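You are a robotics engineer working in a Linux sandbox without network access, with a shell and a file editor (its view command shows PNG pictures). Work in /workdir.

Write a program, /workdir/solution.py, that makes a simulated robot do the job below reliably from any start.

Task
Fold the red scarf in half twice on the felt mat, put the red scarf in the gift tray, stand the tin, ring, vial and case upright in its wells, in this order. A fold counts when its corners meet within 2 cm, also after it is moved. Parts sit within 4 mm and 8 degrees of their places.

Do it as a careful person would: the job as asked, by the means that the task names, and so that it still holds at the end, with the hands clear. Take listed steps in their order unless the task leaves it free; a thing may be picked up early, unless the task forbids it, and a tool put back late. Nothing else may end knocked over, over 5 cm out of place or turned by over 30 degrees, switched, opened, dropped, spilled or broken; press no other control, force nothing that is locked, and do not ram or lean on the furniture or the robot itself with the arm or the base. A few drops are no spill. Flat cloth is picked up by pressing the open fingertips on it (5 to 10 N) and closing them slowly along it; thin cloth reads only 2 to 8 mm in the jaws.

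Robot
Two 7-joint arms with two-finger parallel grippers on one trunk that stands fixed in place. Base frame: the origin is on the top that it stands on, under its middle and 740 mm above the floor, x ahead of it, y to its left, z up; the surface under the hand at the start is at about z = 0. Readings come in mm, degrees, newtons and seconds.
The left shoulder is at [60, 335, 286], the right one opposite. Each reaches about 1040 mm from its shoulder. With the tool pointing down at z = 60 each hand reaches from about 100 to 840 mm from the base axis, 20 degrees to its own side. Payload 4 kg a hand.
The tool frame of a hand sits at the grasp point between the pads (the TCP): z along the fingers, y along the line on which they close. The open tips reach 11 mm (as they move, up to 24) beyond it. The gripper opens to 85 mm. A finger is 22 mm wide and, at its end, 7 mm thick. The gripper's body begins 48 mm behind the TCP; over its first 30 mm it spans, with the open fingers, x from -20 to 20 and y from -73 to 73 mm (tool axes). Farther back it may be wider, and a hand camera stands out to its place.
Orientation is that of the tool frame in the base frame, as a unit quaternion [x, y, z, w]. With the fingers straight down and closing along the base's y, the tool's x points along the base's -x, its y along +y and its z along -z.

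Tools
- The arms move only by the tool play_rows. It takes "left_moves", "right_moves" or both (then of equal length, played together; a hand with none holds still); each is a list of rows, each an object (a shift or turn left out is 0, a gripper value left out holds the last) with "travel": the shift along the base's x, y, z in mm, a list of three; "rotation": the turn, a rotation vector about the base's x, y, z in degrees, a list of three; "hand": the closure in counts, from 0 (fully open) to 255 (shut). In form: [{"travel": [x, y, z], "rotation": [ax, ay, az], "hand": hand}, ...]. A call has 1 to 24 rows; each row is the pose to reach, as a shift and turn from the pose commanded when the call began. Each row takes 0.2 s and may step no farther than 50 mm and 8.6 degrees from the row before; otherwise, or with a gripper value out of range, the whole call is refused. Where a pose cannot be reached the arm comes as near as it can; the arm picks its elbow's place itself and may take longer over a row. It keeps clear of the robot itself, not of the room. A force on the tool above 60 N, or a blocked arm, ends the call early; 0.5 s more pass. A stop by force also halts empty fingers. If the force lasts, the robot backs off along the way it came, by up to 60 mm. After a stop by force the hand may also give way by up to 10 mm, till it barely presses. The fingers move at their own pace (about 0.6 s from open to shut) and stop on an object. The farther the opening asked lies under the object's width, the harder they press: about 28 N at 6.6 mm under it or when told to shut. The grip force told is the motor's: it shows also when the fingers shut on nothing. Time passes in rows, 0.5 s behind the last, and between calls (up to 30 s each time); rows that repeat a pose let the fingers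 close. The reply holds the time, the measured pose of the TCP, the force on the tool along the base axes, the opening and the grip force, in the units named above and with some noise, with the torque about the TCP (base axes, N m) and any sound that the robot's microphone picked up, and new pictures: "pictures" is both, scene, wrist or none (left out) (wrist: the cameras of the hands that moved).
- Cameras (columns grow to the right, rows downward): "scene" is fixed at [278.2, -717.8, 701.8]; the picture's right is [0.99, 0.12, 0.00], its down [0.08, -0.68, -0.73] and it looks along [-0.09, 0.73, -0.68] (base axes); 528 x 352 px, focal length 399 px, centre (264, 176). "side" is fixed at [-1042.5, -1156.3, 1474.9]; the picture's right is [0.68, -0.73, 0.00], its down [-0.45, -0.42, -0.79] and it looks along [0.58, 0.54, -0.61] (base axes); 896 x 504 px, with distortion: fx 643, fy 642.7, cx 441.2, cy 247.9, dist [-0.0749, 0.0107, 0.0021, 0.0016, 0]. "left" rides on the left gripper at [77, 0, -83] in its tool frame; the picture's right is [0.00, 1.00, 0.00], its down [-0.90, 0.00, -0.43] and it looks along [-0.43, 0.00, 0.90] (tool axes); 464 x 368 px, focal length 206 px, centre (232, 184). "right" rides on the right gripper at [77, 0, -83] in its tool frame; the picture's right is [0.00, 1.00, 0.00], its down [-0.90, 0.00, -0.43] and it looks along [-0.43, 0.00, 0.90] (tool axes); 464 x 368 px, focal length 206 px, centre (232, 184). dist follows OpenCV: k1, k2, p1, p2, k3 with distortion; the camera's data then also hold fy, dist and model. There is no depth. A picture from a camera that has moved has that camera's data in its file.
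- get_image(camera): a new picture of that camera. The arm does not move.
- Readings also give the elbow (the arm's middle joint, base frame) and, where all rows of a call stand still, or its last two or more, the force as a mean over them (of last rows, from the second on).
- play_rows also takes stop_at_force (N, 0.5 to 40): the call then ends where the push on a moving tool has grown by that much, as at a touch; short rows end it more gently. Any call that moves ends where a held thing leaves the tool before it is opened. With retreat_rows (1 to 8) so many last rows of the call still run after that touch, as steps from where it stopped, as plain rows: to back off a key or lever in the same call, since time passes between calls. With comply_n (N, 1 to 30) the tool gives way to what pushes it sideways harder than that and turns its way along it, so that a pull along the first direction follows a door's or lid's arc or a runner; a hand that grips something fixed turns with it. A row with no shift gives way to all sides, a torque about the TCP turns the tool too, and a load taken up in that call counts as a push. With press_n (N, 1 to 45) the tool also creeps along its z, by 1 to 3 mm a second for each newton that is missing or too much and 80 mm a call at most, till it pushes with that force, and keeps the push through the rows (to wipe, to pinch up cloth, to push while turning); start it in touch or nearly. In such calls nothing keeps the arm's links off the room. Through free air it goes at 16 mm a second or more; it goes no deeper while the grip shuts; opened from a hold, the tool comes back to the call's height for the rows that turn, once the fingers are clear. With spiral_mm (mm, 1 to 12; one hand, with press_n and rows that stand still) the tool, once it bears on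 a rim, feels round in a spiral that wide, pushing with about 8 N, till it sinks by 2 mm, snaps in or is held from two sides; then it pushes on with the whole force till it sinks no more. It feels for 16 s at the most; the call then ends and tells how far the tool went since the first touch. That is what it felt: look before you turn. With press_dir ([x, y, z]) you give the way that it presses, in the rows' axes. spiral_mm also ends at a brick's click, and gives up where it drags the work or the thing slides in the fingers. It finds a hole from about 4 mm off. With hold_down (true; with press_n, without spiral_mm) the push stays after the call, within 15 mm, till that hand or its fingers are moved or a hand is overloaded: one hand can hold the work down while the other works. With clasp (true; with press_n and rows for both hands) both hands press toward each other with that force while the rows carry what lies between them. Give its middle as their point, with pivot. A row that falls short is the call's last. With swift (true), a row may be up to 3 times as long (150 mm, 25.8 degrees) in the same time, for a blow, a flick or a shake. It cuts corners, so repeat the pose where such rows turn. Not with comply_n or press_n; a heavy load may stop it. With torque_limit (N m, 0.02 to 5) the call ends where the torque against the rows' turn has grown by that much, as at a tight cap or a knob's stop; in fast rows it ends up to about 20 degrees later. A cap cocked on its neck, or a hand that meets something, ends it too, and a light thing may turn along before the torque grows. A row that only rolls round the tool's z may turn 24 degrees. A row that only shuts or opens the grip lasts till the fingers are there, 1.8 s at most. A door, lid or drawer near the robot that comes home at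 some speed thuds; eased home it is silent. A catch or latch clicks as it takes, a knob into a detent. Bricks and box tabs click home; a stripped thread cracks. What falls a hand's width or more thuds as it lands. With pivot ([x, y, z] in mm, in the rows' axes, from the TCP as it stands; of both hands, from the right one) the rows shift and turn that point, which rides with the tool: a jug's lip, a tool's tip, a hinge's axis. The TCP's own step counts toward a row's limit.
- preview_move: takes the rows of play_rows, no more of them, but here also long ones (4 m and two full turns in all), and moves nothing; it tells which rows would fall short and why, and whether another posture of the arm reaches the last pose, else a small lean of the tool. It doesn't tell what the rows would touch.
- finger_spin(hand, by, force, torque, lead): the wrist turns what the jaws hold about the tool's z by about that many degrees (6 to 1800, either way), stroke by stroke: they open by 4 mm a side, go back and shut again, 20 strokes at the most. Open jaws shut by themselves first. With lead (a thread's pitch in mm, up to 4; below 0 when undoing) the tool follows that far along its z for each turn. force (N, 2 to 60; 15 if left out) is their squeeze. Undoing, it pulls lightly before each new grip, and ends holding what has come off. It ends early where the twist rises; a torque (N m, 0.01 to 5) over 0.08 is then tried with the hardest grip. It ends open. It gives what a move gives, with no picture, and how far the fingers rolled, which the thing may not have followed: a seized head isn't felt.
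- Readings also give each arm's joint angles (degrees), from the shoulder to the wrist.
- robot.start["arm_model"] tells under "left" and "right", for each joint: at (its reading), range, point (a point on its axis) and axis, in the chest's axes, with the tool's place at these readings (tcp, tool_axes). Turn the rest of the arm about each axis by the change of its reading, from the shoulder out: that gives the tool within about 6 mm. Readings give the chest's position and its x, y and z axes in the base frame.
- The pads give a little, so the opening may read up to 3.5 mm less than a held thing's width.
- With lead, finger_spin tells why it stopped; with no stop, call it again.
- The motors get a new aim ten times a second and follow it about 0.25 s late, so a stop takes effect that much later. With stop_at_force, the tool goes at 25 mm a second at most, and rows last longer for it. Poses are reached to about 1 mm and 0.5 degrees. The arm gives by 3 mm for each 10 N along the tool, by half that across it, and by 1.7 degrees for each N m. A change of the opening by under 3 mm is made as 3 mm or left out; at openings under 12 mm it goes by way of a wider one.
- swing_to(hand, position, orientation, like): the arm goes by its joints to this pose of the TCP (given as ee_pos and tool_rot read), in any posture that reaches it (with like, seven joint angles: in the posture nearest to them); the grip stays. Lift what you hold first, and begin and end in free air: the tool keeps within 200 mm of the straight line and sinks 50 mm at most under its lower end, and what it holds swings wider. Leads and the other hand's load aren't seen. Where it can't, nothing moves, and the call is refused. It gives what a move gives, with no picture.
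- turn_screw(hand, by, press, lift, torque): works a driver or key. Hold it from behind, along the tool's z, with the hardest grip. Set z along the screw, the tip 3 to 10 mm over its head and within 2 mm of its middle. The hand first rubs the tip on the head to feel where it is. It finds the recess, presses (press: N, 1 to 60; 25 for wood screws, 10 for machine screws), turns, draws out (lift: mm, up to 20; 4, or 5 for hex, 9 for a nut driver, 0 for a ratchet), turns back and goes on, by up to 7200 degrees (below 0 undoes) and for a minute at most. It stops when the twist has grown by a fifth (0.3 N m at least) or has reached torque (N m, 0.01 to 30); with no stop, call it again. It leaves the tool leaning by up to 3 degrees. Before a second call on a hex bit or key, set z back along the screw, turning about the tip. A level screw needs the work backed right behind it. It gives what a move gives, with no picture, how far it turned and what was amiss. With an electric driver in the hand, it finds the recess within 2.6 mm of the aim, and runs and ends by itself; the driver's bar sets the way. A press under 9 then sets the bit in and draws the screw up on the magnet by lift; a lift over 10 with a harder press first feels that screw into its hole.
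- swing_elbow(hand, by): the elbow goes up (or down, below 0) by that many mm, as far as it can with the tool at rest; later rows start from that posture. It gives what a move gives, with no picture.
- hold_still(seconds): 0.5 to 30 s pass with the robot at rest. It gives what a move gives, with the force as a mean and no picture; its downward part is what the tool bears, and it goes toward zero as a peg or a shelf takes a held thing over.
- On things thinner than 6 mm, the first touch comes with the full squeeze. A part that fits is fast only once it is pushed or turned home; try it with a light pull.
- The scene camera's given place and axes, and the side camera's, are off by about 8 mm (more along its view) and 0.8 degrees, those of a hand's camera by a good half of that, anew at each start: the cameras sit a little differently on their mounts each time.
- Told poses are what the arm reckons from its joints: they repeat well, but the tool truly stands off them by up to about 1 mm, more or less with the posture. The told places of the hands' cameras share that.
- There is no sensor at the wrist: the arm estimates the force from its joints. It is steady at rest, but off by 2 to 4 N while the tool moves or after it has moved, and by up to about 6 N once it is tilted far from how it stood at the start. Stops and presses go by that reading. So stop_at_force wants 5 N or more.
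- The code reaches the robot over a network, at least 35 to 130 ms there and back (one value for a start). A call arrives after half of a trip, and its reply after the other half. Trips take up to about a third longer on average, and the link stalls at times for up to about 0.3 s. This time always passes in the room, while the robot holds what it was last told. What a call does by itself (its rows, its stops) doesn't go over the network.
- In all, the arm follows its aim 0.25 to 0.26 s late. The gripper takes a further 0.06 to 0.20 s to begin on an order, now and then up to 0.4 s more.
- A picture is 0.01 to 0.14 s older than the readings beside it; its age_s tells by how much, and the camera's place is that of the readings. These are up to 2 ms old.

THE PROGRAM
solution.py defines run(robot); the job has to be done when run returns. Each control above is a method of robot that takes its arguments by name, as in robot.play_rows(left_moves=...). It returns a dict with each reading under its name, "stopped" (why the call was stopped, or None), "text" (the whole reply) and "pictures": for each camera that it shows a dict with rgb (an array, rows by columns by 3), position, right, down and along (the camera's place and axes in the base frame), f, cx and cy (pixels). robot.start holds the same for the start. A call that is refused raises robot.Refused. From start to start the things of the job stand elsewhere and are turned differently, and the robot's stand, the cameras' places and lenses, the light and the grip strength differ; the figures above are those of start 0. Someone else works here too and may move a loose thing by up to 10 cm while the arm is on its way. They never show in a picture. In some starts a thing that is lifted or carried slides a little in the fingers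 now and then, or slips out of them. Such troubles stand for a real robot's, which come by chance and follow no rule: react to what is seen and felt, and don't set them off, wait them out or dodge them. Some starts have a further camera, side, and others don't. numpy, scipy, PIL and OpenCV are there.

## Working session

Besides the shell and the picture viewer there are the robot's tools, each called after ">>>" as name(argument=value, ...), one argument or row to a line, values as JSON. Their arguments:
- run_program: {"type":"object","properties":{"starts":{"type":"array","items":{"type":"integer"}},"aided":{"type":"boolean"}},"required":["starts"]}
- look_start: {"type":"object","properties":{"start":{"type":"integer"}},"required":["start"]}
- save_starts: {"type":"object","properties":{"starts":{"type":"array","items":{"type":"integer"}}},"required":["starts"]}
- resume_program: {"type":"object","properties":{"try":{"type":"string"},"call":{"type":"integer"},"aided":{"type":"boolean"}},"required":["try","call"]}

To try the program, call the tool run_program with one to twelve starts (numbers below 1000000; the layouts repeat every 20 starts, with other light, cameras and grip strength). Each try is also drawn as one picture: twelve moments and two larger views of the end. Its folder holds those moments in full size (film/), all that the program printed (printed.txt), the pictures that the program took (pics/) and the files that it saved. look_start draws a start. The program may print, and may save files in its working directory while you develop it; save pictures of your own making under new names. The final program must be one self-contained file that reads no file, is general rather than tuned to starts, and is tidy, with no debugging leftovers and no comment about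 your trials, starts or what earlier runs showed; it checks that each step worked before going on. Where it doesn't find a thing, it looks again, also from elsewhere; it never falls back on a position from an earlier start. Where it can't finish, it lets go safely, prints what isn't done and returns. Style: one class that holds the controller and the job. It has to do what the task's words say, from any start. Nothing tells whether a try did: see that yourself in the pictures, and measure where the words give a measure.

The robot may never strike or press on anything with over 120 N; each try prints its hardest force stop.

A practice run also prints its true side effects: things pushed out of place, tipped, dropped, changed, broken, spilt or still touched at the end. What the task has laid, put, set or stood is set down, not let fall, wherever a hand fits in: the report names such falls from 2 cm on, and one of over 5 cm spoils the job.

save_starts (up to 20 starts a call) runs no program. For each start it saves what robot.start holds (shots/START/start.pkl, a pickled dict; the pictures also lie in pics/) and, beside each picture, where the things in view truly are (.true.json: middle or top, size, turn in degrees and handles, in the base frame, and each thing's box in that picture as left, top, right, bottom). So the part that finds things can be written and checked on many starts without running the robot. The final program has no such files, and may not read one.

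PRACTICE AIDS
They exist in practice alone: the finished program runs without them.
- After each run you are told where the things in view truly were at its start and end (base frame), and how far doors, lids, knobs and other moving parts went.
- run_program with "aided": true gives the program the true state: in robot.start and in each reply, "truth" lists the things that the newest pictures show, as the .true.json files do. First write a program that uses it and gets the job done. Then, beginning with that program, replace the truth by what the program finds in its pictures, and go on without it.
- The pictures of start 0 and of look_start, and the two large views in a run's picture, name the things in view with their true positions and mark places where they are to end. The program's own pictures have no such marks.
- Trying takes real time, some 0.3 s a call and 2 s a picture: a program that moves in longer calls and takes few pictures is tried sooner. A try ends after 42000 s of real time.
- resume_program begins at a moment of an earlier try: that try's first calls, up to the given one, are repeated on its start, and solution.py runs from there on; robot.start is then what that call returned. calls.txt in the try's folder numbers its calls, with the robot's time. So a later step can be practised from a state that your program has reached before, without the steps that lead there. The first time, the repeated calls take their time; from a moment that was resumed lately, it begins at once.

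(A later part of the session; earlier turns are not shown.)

```bash
cd /workdir; for s in 491 501 502 503; do echo == $s; grep "^R \(dropped\|astray\|fetched\|fallen\|stood\|FAIL\)" runs/231_start$s/log.txt | cut -c1-130 | uniq | head -20; done; for s in 488 489 491 492 494 501 502 503 507 510; do grep "^R wells" runs/231_start$s/log.txt | tail -1;  grep "^R dropped" runs/231_start$s/log.txt | cut -c10- | tr '\n' ';'; echo; done; grep "stand_up" runs/231_start501/log.txt | cut -c1-200 | tail -32; tail -12 runs/231_start491/log.txt | cut -c1-200
```

```text
== 491
R dropped ring [-15,-12] [-15,-13,29] tilt 0
R astray ring [0.4,-1.1] yaw 117 15.0 tilt 0
R fetched ring [185,-575,13] origin [183,-574,0] tilt 0
R dropped vial [-14,-14] [-15,-15,37] tilt 0
R astray vial [-1.6,0.1] yaw -161 122.0 tilt 0
R fetched vial [103,-636,21] origin [101,-637,0] tilt 0
R fallen vial [147.2,-601.8,59.9] 0.0 true [145.0, -608.0, 21.0] 83.0 0
R stood vial False [145.0, -608.0, 21.0] 0
R FAIL RuntimeError: the vial is not in sight
== 501
R dropped ring [-8,14] [-10,14,29] tilt 0
R astray ring [1.3,1.1] yaw -156 -73.0 tilt 0
R fetched ring [240,-288,13] origin [240,-288,0] tilt 0
R dropped vial [-12,-4] [6,7,27] tilt 67
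R astray vial [-7.4,-6.1] yaw -145 -36.0 tilt 67
R fetched vial [515,-309,11] origin [505,-314,0] tilt 90
R fallen vial [510.1,-309.0,179.1] 0.79 true [515.0, -309.0, 11.0] -90.0 90
R stood vial True [519.0, -314.0, 12.0] 90
R fallen vial [514.9,-312.4,139.0] 0.83 true [519.0, -314.0, 12.0] -130.0 90
R stood vial True [519.0, -314.0, 12.0] 90
R fallen vial [515.2,-311.8,138.8] 0.83 true [519.0, -314.0, 12.0] -130.0 90
R stood vial True [519.0, -314.0, 12.0] 90
R fallen vial [515.6,-311.4,137.4] 0.85 true [519.0, -314.0, 12.0] -130.0 90
R stood vial True [519.0, -314.0, 12.0] 90
R fallen vial [514.9,-312.2,139.9] 0.83 true [519.0, -314.0, 12.0] -130.0 90
R stood vial True [516.0, -314.0, 21.0] 0
R FAIL RuntimeError: enough
== 502
R dropped ring [-8,-6] [-2,-1,26] tilt 26
R astray ring [1.2,1.3] yaw 60 -39.0 tilt 26
R fetched ring [149,-542,13] origin [161,-542,0] tilt 0
R dropped vial [3,-14] [2,18,27] tilt 89
R astray vial [0.3,-5.2] yaw 87 -2.0 tilt 89
R fetched vial [366,-502,11] origin [369,-502,0] tilt 90
R fallen vial [370.9,-500.8,180.3] 0.92 true [366.0, -502.0, 11.0] 90.0 90
R stood vial True [371.0, -500.0, 21.0] 0
R fallen vial [341.1,-502.2,112.1] 0.76 true [345.0, -506.0, 12.0] 21.0 90
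R stood vial True [345.0, -506.0, 12.0] 90
R fallen vial [340.9,-502.1,111.4] 0.78 true [345.0, -506.0, 12.0] 21.0 90
R stood vial True [345.0, -506.0, 12.0] 90
R fallen vial [340.8,-502.0,111.4] 0.78 true [345.0, -506.0, 12.0] 21.0 90
R stood vial True [345.0, -506.0, 12.0] 90
R fallen vial [340.9,-501.8,111.1] 0.8 true [345.0, -506.0, 12.0] 21.0 90
R stood vial True [345.0, -506.0, 12.0] 90
R fallen vial [343.0,-501.3,108.0] 0.84 true [345.0, -506.0, 12.0] 21.0 90
R stood vial True [345.0, -506.0, 12.0] 90
R fallen vial [341.1,-502.1,111.7] 0.8 true [345.0, -506.0, 12.0] 21.0 90
R stood vial True [345.0, -506.0, 12.0] 90
== 503
R dropped ring [-1,9] [4,-7,28] tilt 60
R astray ring [-1.1,1.1] yaw 113 7.0 tilt 60
R fetched ring [318,-287,16] origin [323,-287,0] tilt 90
R fallen ring [318.2,-286.8,88.4] 0.9 true [318.0, -287.0, 16.0] -1.0 90
R stood ring True [319.0, -274.0, 13.0] 0
R dropped vial [9,-3] [-22,0,27] tilt 90
R astray vial [2.4,0.3] yaw -179 -90.0 tilt 90
R fetched vial [373,-268,11] origin [375,-269,0] tilt 90
R fallen vial [376.3,-270.6,153.4] 0.93 true [373.0, -268.0, 11.0] -117.0 90
R stood vial True [373.0, -268.0, 11.0] 90
R fallen vial [377.1,-271.0,152.9] 0.94 true [373.0, -268.0, 11.0] -117.0 90
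R stood vial True [373.0, -268.0, 11.0] 90
R fallen vial [378.0,-268.9,152.9] 0.81 true [373.0, -268.0, 11.0] -117.0 90
R stood vial True [374.0, -267.0, 21.0] 0
R FAIL RuntimeError: enough
R wells [295.5,-184.3,-0.1] tin+[1,2,0]t0 ring+[0,0,0]t0 vial+[0,1,0]t0
 ring [7,-6] [-1,-1,21] tilt 0; vial [-8,4] [-9,4,37] tilt 0;
R wells [241.9,-635.5,-0.0] tin+[0,0,0]t0 ring+[2,-1,0]t0 vial+[0,-1,0]t0
 ring [8,11] [8,11,29] tilt 0; vial [2,9] [2,-6,26] tilt 69;
R wells [292.5,-487.4,-0.4] tin+[2,1,0]t0 ring+[1,1,0]t0 vial-[-160,-148,-8]t0
 ring [-15,-12] [-15,-13,29] tilt 0; vial [-14,-14] [-15,-15,37] tilt 0;
R wells [241.9,-535.6,0.8] tin+[-1,1,0]t0 ring+[-1,2,0]t0 vial+[-1,0,0]t0
 ring [6,-12] [6,-12,29] tilt 0; vial [-3,11] [-4,11,37] tilt 0;
R wells [291.1,-485.6,-0.2] tin+[-1,0,0]t0 ring+[0,0,0]t0 vial+[0,0,0]t0
 ring [-4,11] [0,4,26] tilt 27; vial [-14,2] [-15,2,37] tilt 0;
R wells [298.0,-180.4,-0.2] tin+[2,1,0]t0 ring+[2,-1,0]t0 vial+[2,0,0]t0
 ring [-8,14] [-10,14,29] tilt 0; vial [-12,-4] [6,7,27] tilt 67;
R wells [291.5,-383.4,-0.0] tin+[0,0,0]t0 ring+[0,1,0]t180 vial+[0,1,0]t0
 ring [-8,-6] [-2,-1,26] tilt 26; vial [3,-14] [2,18,27] tilt 89;
R wells [295.3,-184.3,-1.0] tin+[-3,-1,0]t0 ring+[-2,0,0]t0 vial+[-2,1,0]t0
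 ring [-1,9] [4,-7,28] tilt 60; vial [9,-3] [-22,0,27] tilt 90;
R wells [291.4,-182.4,0.3] tin+[0,1,0]t0 ring+[0,0,0]t0 vial+[0,1,0]t0
 ring [4,-9] [0,-2,26] tilt 27; vial [7,11] [8,12,37] tilt 0;
R wells [294.6,-183.8,-0.1] tin+[1,1,0]t0 ring+[2,2,0]t0 vial+[2,0,0]t0
 ring [9,0] [1,-1,25] tilt 18; vial [6,8] [6,8,37] tilt 0;
[184 stand_up ] r1 t=350.8 r[529.5,-323.5,190.3] F[1,1,1] w39.2 g0 q[-26,67,-42,47,3,113,132] the right forearm leant on something, up to 17 N
[185 stand_up swing_to] r2 t=353.2 r[529.0,-325.0,159.9] F[0,2,1] w39.2 g0 q[-15,63,-5,49,-20,112,150]
[186 stand_up ] r1 t=354.2 r[534.2,-325.4,104.3] F[1,1,2] w39.2 g0 q[-15,67,-6,50,-18,106,152] the right wrist leant on something, up to 18 N
[192 stand_up ] r2 t=363.5 r[516.6,-312.7,110.1] F[-1,2,-2] w85.1 g0 q[20,35,27,101,-20,49,63]
[193 stand_up ] r1 t=364.3 r[516.6,-312.7,110.0] F[-1,2,-2] w85.1 g0 q[20,35,27,101,-20,49,63]
[194 stand_up ] r3 t=367.5 r[516.9,-313.1,110.0] F[1,0,-1] w85.1 g0 q[34,41,51,102,-38,56,-10]
[195 stand_up ] r1 t=368.3 r[516.9,-313.3,110.0] F[1,0,-1] w85.1 g0 q[34,41,51,102,-38,56,-10]
[196 stand_up ] r5 t=374.2 r[567.6,-282.3,96.6] F[0,0,3] w38.9 g0 q[-16,65,-10,56,-23,94,139]
[197 stand_up ] r1 t=375.3 r[535.2,-321.9,103.5] F[0,1,1] w38.9 g0 q[-16,67,-9,51,-16,104,151] the right forearm leant on something, up to 25 N
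[198 stand_up ] r1 t=376.5 r[529.6,-323.1,191.2] F[2,1,1] w38.9 g0 q[-17,61,-11,48,-17,114,146] the right forearm leant on something, up to 25 N
[199 stand_up swing_to] r1 t=377.5 r[530.0,-324.4,159.9] F[0,2,2] w38.9 g0 q[-15,63,-5,49,-20,112,150]
[200 stand_up ] r1 t=378.6 r[534.2,-325.2,102.4] F[0,0,2] w38.9 g0 q[-15,67,-6,51,-18,105,152] the right forearm leant on something, up to 23 N
[206 stand_up ] r2 t=387.5 r[516.4,-311.3,109.7] F[2,1,0] w85.1 g0 q[20,35,27,101,-20,49,63]
[207 stand_up ] r1 t=388.4 r[516.3,-311.3,109.7] F[2,1,0] w85.1 g0 q[20,35,27,101,-20,49,63]
[208 stand_up ] r3 t=391.8 r[516.3,-311.7,109.4] F[2,1,-1] w85.1 g0 q[34,41,51,102,-38,56,-11]
[209 stand_up ] r1 t=392.6 r[516.4,-311.7,109.7] F[2,1,-1] w85.1 g0 q[34,41,51,102,-38,56,-11]
[210 stand_up ] r5 t=398.7 r[549.4,-301.4,96.8] F[2,2,2] w39.5 g0 q[-17,66,-10,55,-20,98,144]
[211 stand_up ] r1 t=399.5 r[534.9,-320.5,102.3] F[0,0,2] w39.5 g0 q[-17,67,-10,51,-16,104,150] the right forearm leant on something, up to 23 N
[212 stand_up ] r1 t=400.8 r[529.9,-322.8,192.6] F[0,0,2] w39.5 g0 q[-17,61,-10,49,-18,113,145] the right forearm leant on something, up to 23 N
[213 stand_up swing_to] r1 t=401.8 r[529.6,-324.2,159.4] F[2,2,2] w39.5 g0 q[-16,63,-6,50,-20,111,149]
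[214 stand_up ] r1 t=402.8 r[529.3,-325.0,95.2] F[1,0,2] w39.5 g0 q[-16,67,-6,52,-19,104,151]
[215 stand_up ] r1 t=404.2 r[531.0,-324.7,86.9] F[0,0,2] w39.5 g0 q[-16,68,-6,52,-18,103,151] the right forearm leant on something, up to 21 N stops so far: 1 stopped in row 4 (right hand): the arm wa
[221 stand_up ] r2 t=413.3 r[516.1,-313.1,110.1] F[1,0,0] w84.8 g0 q[20,35,26,102,-20,48,63] stops so far: 1
[222 stand_up ] r1 t=414.1 r[516.1,-313.1,110.4] F[1,1,0] w84.8 g0 q[19,35,26,102,-20,48,63] stops so far: 1
[223 stand_up ] r3 t=417.5 r[516.8,-313.0,109.6] F[2,2,1] w85.1 g0 q[34,41,50,102,-38,56,-11] stops so far: 1
[224 stand_up ] r1 t=418.4 r[516.8,-313.0,109.5] F[2,2,0] w85.1 g0 q[34,41,50,102,-38,56,-11] stops so far: 1
[225 stand_up ] r5 t=424.7 r[566.6,-280.1,96.5] F[1,0,3] w39.5 g0 q[-16,65,-12,56,-21,94,139] stops so far: 1
[226 stand_up ] r1 t=425.7 r[530.5,-324.8,95.4] F[1,2,2] w39.5 g0 q[-17,69,-11,50,-14,106,150] stops so far: 1
[227 stand_up ] r4 t=429.1 r[529.6,-324.0,24.9] F[1,0,5] w39.5 g0 q[-16,75,-11,48,-13,101,152] the right forearm leant on something, up to 12 N stops so far: 1
[229 stand_up ] r2 t=432.3 r[529.0,-325.4,68.6] F[0,2,1] w22.7 g16 q[-17,71,-11,50,-13,104,150] vial[517,-316,55]y-130t90 stops so far: 1
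[230 stand_up ] r7 t=437.8 r[514.9,-303.3,73.2] F[0,2,-1] w22.7 g16 q[41,37,32,122,19,12,105] vial[522,-310,55]y-92t13 stops so far: 1
[231 stand_up ] r1 t=438.6 r[512.1,-309.1,73.4] F[2,2,-2] w22.7 g17 q[48,39,39,125,20,7,101] vial[521,-317,56]y-92t10 stops so far: 1
[180 search ] r1 t=321.5 r[233.0,-599.7,329.4] F[0,0,0] w85.2 g0 q[-8,1,52,102,-1,77,2]
[181 search ] r2 t=325.1 r[551.5,-600.0,331.0] F[-2,0,-1] w85.2 g0 q[-12,38,39,52,-23,96,14]
[182 search ] r1 t=326.6 r[552.3,-598.7,330.7] F[-2,0,-1] w85.2 g0 q[-12,38,39,52,-23,96,13]
[183 search ] r2 t=329.3 r[371.3,-402.8,329.7] F[-1,0,0] w85.2 g0 q[21,1,35,102,0,77,1]
[184 search ] r1 t=330.0 r[371.2,-402.6,329.7] F[-1,0,0] w85.2 g0 q[21,1,35,102,0,77,1]
[185 search ] r2 t=332.9 r[102.4,-647.6,330.3] F[-1,0,-1] w85.2 g0 q[-18,1,67,102,-2,78,4]
[186 search ] r1 t=333.6 r[103.0,-647.2,330.2] F[0,0,-1] w85.2 g0 q[-18,1,67,102,-1,78,4]
[187 search ] r3 t=338.6 r[623.7,-428.5,329.6] F[-1,1,0] w85.2 g0 q[6,41,41,49,-25,97,14]
[188 search ] r1 t=339.3 r[623.2,-429.8,330.0] F[-1,1,0] w85.2 g0 q[6,41,41,49,-26,97,14]
R FAIL RuntimeError: the vial is not in sight
[189 let_go ] r1 t=340.4 l[349.7,334.4,359.4] F[1,0,0] w85.2 g0 q[-17,-2,-15,99,-1,84,3]
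[190 let_go ] r1 t=341.1 r[623.2,-429.9,329.9] F[-1,1,0] w85.2 g0 q[6,41,41,49,-26,97,14]
```

View /workdir/runs/231_start501/film.png

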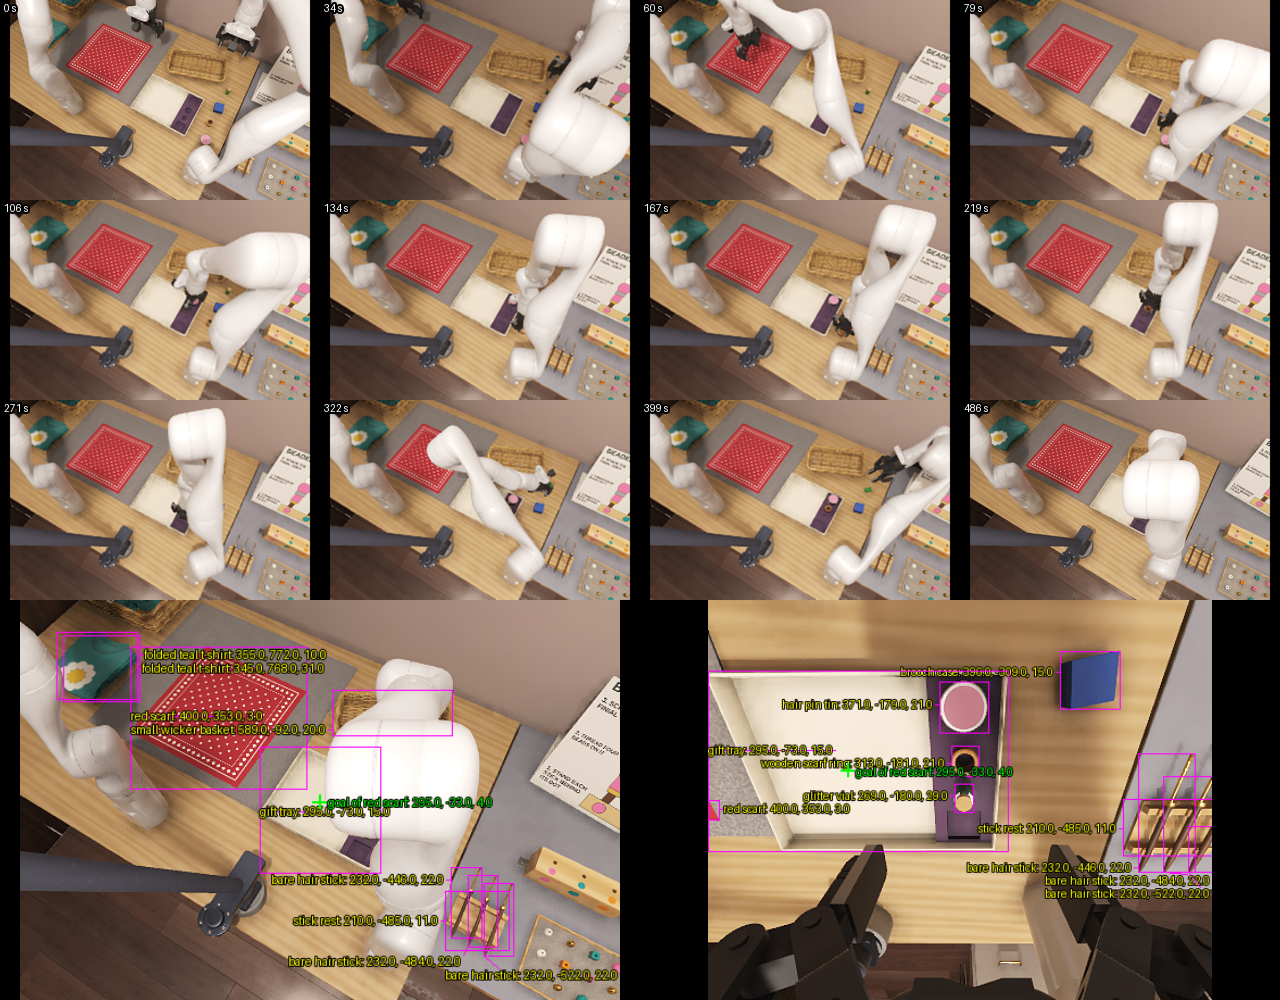

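```bash
cd /workdir; awk '/R fetched vial/{f=1} f' runs/231_start491/log.txt | cut -c1-170 | sed -n 1,32p | grep -v study_wells; ls runs/231_start491/*stand_up*png;  awk '/R fallen vial/{f=1} f' runs/231_start503/log.txt | cut -c1-220 | sed -n 1,8p; awk '/R fallen vial \[341.1/{f=1} f' runs/231_start502/log.txt | cut -c1-220 | sed -n 1,6p; grep -B22 -m1 "R fallen vial \[341.1" runs/231_start502/log.txt | cut -c1-180 | grep -v stand_up;  sed -n 140,200p dev/p1_motion.py
```

```text
R fetched vial [103,-636,21] origin [101,-637,0] tilt 0
R seated tin seen [0.1,0.1,0.5] 0.99 true [-0.5,-0.1,0.5] tilt 0
R seated ring seen [-0.6,1.0,1.5] 0.93 true [-1.0,0.5,0.0] tilt 0
R seated vial seen [-0.6,-1.2,3.9] 0.18 true [-162.0,-148.8,-8.0] tilt 0
R wells [292.5,-487.4,-0.4] tin+[2,1,0]t0 ring+[1,1,0]t0 vial-[-160,-148,-8]t0
R plan vial [101,-637] [90,180,0]
[166 approach ] r1 t=299.3 r[302.1,-487.4,143.8] F[0,0,-1] w84.8 g0 q[-14,12,22,129,-7,39,41]
[167 approach ] r2 t=302.2 r[100.6,-636.3,143.8] F[1,1,-1] w39.2 g0 q[-44,18,49,126,-21,44,17]
[168 approach ] r1 t=303.0 r[101.1,-636.3,143.9] F[1,1,-1] w39.2 g0 q[-44,18,49,126,-21,43,17]
R approach vial seen [2.5,0.7,0.0] 0.84 true [2.1,0.7,0.0] tilt 0
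[169 approach ] r1 t=304.3 r[102.9,-636.6,88.1] F[-2,0,0] w39.2 g0 q[-51,26,41,130,-31,33,26] vial[145,-608,21]y83t0
[170 approach ] r1 t=305.1 r[103.0,-636.6,87.9] F[-2,0,0] w39.2 g0 q[-51,26,41,130,-31,33,26]
R approach vial seen [43.8,34.2,0.0] 0.51 true [41.6,28.0,0.0] tilt 0
[171 stand_up ] r1 t=306.2 r[103.0,-636.9,130.2] F[-2,1,-2] w39.2 g0 q[-44,20,49,128,-24,41,19]
[172 stand_up ] r2 t=308.9 r[147.5,-601.9,110.3] F[-2,1,0] w85.2 g0 q[-49,18,29,133,-16,32,63]
[173 stand_up ] r1 t=309.6 r[147.5,-602.1,109.8] F[-1,1,0] w85.2 g0 q[-49,18,29,133,-16,32,63]
[174 stand_up ] r2 t=312.8 r[147.7,-601.0,110.4] F[-2,1,0] w85.2 g0 q[-30,23,55,133,-32,37,-9]
[175 stand_up ] r1 t=313.5 r[147.6,-601.0,110.3] F[-2,1,0] w85.2 g0 q[-30,23,55,133,-32,37,-9]
R fallen vial [147.2,-601.8,59.9] 0.0 true [145.0, -608.0, 21.0] 83.0 0
R stood vial False [145.0, -608.0, 21.0] 0
[176 search ] r1 t=314.7 r[147.7,-601.5,199.6] F[-1,0,-1] w85.2 g0 q[-11,8,69,125,-10,52,-31]
[177 search ] r2 t=317.8 r[411.6,-557.5,329.5] F[0,0,-1] w85.2 g0 q[-1,18,44,86,-12,82,12]
[178 search ] r1 t=318.6 r[411.6,-557.6,330.7] F[0,0,-1] w85.2 g0 q[-1,17,44,86,-12,82,12]
[179 search ] r2 t=320.8 r[233.1,-599.7,329.5] F[-1,0,0] w85.2 g0 q[-8,1,52,102,-1,77,2]
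[180 search ] r1 t=321.5 r[233.0,-599.7,329.4] F[0,0,0] w85.2 g0 q[-8,1,52,102,-1,77,2]
[181 search ] r2 t=325.1 r[551.5,-600.0,331.0] F[-2,0,-1] w85.2 g0 q[-12,38,39,52,-23,96,14]
[182 search ] r1 t=326.6 r[552.3,-598.7,330.7] F[-2,0,-1] w85.2 g0 q[-12,38,39,52,-23,96,13]
runs/231_start491/v173_stand_up_right.png
runs/231_start491/v175_stand_up_right.png
R fallen vial [376.3,-270.6,153.4] 0.93 true [373.0, -268.0, 11.0] -117.0 90
[180 stand_up ] r4 t=341.9 r[349.5,-287.0,100.5] F[-1,0,0] w38.8 g0 q[66,23,45,144,28,11,87]
[181 stand_up ] r3 t=345.7 r[364.3,-265.2,99.6] F[0,0,1] w38.8 g0 q[24,20,-11,145,85,25,38]
[182 stand_up ] r2 t=348.5 r[366.5,-264.0,59.8] F[0,0,1] w38.8 g0 q[-15,70,-86,145,92,94,24] right hand out of reach, approached as far as the arm can: row 8 (row 8: joint 4 at its end (1 is at the shoulder); short by 7.
[183 set_down ] r1 t=349.4 r[366.5,-264.0,59.8] F[0,0,1] w45.6 g0 q[-15,70,-86,145,92,94,24]
[184 set_down ] r1 t=350.6 r[366.9,-264.6,90.0] F[-2,1,0] w45.6 g0 q[-18,65,-91,143,86,93,28]
R stood vial True [373.0, -268.0, 11.0] 90
R plan vial [376,-271] [270,179,0]
R fallen vial [341.1,-502.2,112.1] 0.76 true [345.0, -506.0, 12.0] 21.0 90
[227 stand_up ] r4 t=409.6 r[427.2,-493.6,96.1] F[1,-2,0] w38.9 g0 q[-61,54,-27,88,-12,72,136]
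[228 stand_up ] r1 t=411.0 r[348.8,-519.6,94.9] F[0,-2,0] w38.9 g0 q[-61,59,-26,82,0,88,150]
[229 stand_up ] r2 t=413.8 r[349.1,-519.5,51.4] F[0,-3,1] w38.9 g0 q[-61,63,-25,82,1,84,151] case[302,-531,14]y-171t0 stopped in row 10 (right hand): the force on the tool changed by as much as was asked; the commanded p
[230 set_down ] r1 t=414.8 r[348.0,-519.5,51.0] F[1,-1,-1] w46.0 g0 q[-61,63,-25,82,1,84,151] case[302,-532,15]y-171t0
[231 set_down ] r1 t=416.0 r[348.2,-519.4,81.3] F[1,-2,0] w46.0 g0 q[-62,60,-26,82,0,87,150]
[215 study_wells ] r1 t=385.1 r[301.9,-383.4,130.1] F[2,0,-1] w85.2 g0 q[2,10,18,136,-5,34,20]
R seated tin seen [-0.2,0.0,0.3] 1.0 true [0.2,-0.3,0.5] tilt 0
R seated ring seen [0.3,0.7,0.6] 0.9 true [0.7,0.6,0.0] tilt 180
R seated vial seen [-1.9,-3.8,2.4] 0.18 true [80.7,-122.4,-17.0] tilt 90
R wells [291.8,-383.6,-0.1] tin+[0,0,0]t0 ring+[0,1,0]t180 vial-[80,-122,-17]t90
R plan vial [314,-453] [270,180,9]
[216 approach ] r1 t=386.4 r[301.4,-383.5,145.2] F[1,-1,0] w85.2 g0 q[3,7,18,135,-4,38,18]
[217 approach ] r3 t=389.6 r[314.8,-450.7,144.1] F[1,0,0] w39.6 g0 q[-10,10,8,132,12,36,98]
[218 approach ] r1 t=390.3 r[314.6,-450.6,144.3] F[1,-1,0] w39.6 g0 q[-9,10,8,133,12,36,97]
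R approach vial seen [32.0,-61.8,0.0] 0.55 true [30.6,-52.6,-9.0] tilt 90
R plan vial [346,-515] [195,180,9]
[219 approach ] r2 t=393.2 r[349.0,-515.4,144.8] F[1,-1,0] w39.6 g0 q[-8,23,26,114,-4,51,50]
[220 approach ] r1 t=394.0 r[349.1,-515.2,145.0] F[1,-1,1] w39.6 g0 q[-8,23,26,114,-4,51,50]
R approach vial seen [-5.3,20.1,0.0] 0.55 true [-1.4,9.2,-9.0] tilt 90
R plan vial [341,-495] [225,180,9]
[221 approach ] r2 t=396.0 r[342.5,-493.2,145.1] F[1,-1,1] w39.6 g0 q[-7,18,19,120,4,45,68]
[222 approach ] r1 t=396.8 r[342.3,-493.5,144.9] F[1,-1,1] w39.6 g0 q[-8,19,19,120,4,45,68]
R approach vial seen [0.6,-8.6,0.0] 0.99 true [3.9,-10.9,-9.0] tilt 90
R fallen vial [341.1,-502.2,112.1] 0.76 true [345.0, -506.0, 12.0] 21.0 90
            rows = rows and self.spaced({side: [row[side] for row in rows] for side in rows[0]}, 49.0)
        return True

    def move(self, paths, step=45.0, **options):
        return self.follow(self.spaced(paths, step), **options)

    def swing(self, side, pos, rot):
        """Goes by the joints, to an elbow-up posture where there is one."""
        like = self.posture(side, pos, rot)
        try:
            self.call("swing_to", hand=side, position=pos.tolist(), orientation=rot.as_quat().tolist(),
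                      **({} if like is None else {"like": like.tolist()}))
        except self.robot.Refused:
            return False
        return self.near(side, pos, rot)

    def orbit(self, side, pos, rot, step=40.0):
        """Poses round the shoulder, the way that keeps the wrist within its reach and its range of turn."""
        start, end = self.stance(side, self.pos(side), self.ori(side)), self.stance(side, pos, rot)
        span = end - start
        length = np.linalg.norm([span[0], np.radians(span[1]) * max(start[0], end[0]), span[2]])
        count = int(max(length / step, np.linalg.norm(span[3:]) / 7.5)) + 1
        return [self.from_stance(side, start + span * (k + 1) / count) for k in range(count)]

    def travel(self, side, pos, rot, **options):
        """Takes an empty hand through free air."""
        if self.move({side: self.orbit(side, pos, rot)}, step=48.0, **options):
            return True
        self.rise(side, 200.0)
        return (self.swing(side, np.r_[pos[:2], max(pos[2], 160.0)], rot)
                and self.move({side: [(pos, rot)]}, **options))

    def rise(self, side, z, **options):
        if self.pos(side)[2] < z - 3:
            self.move({side: [np.r_[self.pos(side)[:2], z]]}, **options)

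    def view_from(self, side, point, z, yaw):
        """A view from a pose in free air, or None where the hand does not get there."""
        if self.travel(side, *self.leaning(side, np.r_[point, z], yaw), grip=85.0):
            return self.look(side)
        return None

    def park(self, side):
        """Takes a hand up and over to its own side of the scarf."""
        sign = SIDES[side]
        aside = sign * max(335.0, sign * self.scarf[side][1] + 200.0)
        if not self.travel(side, *self.leaning(side, [350.0, aside, 360.0], 180.0), grip=85.0):
            raise RuntimeError(f"the {side} hand cannot get out of the way")
```

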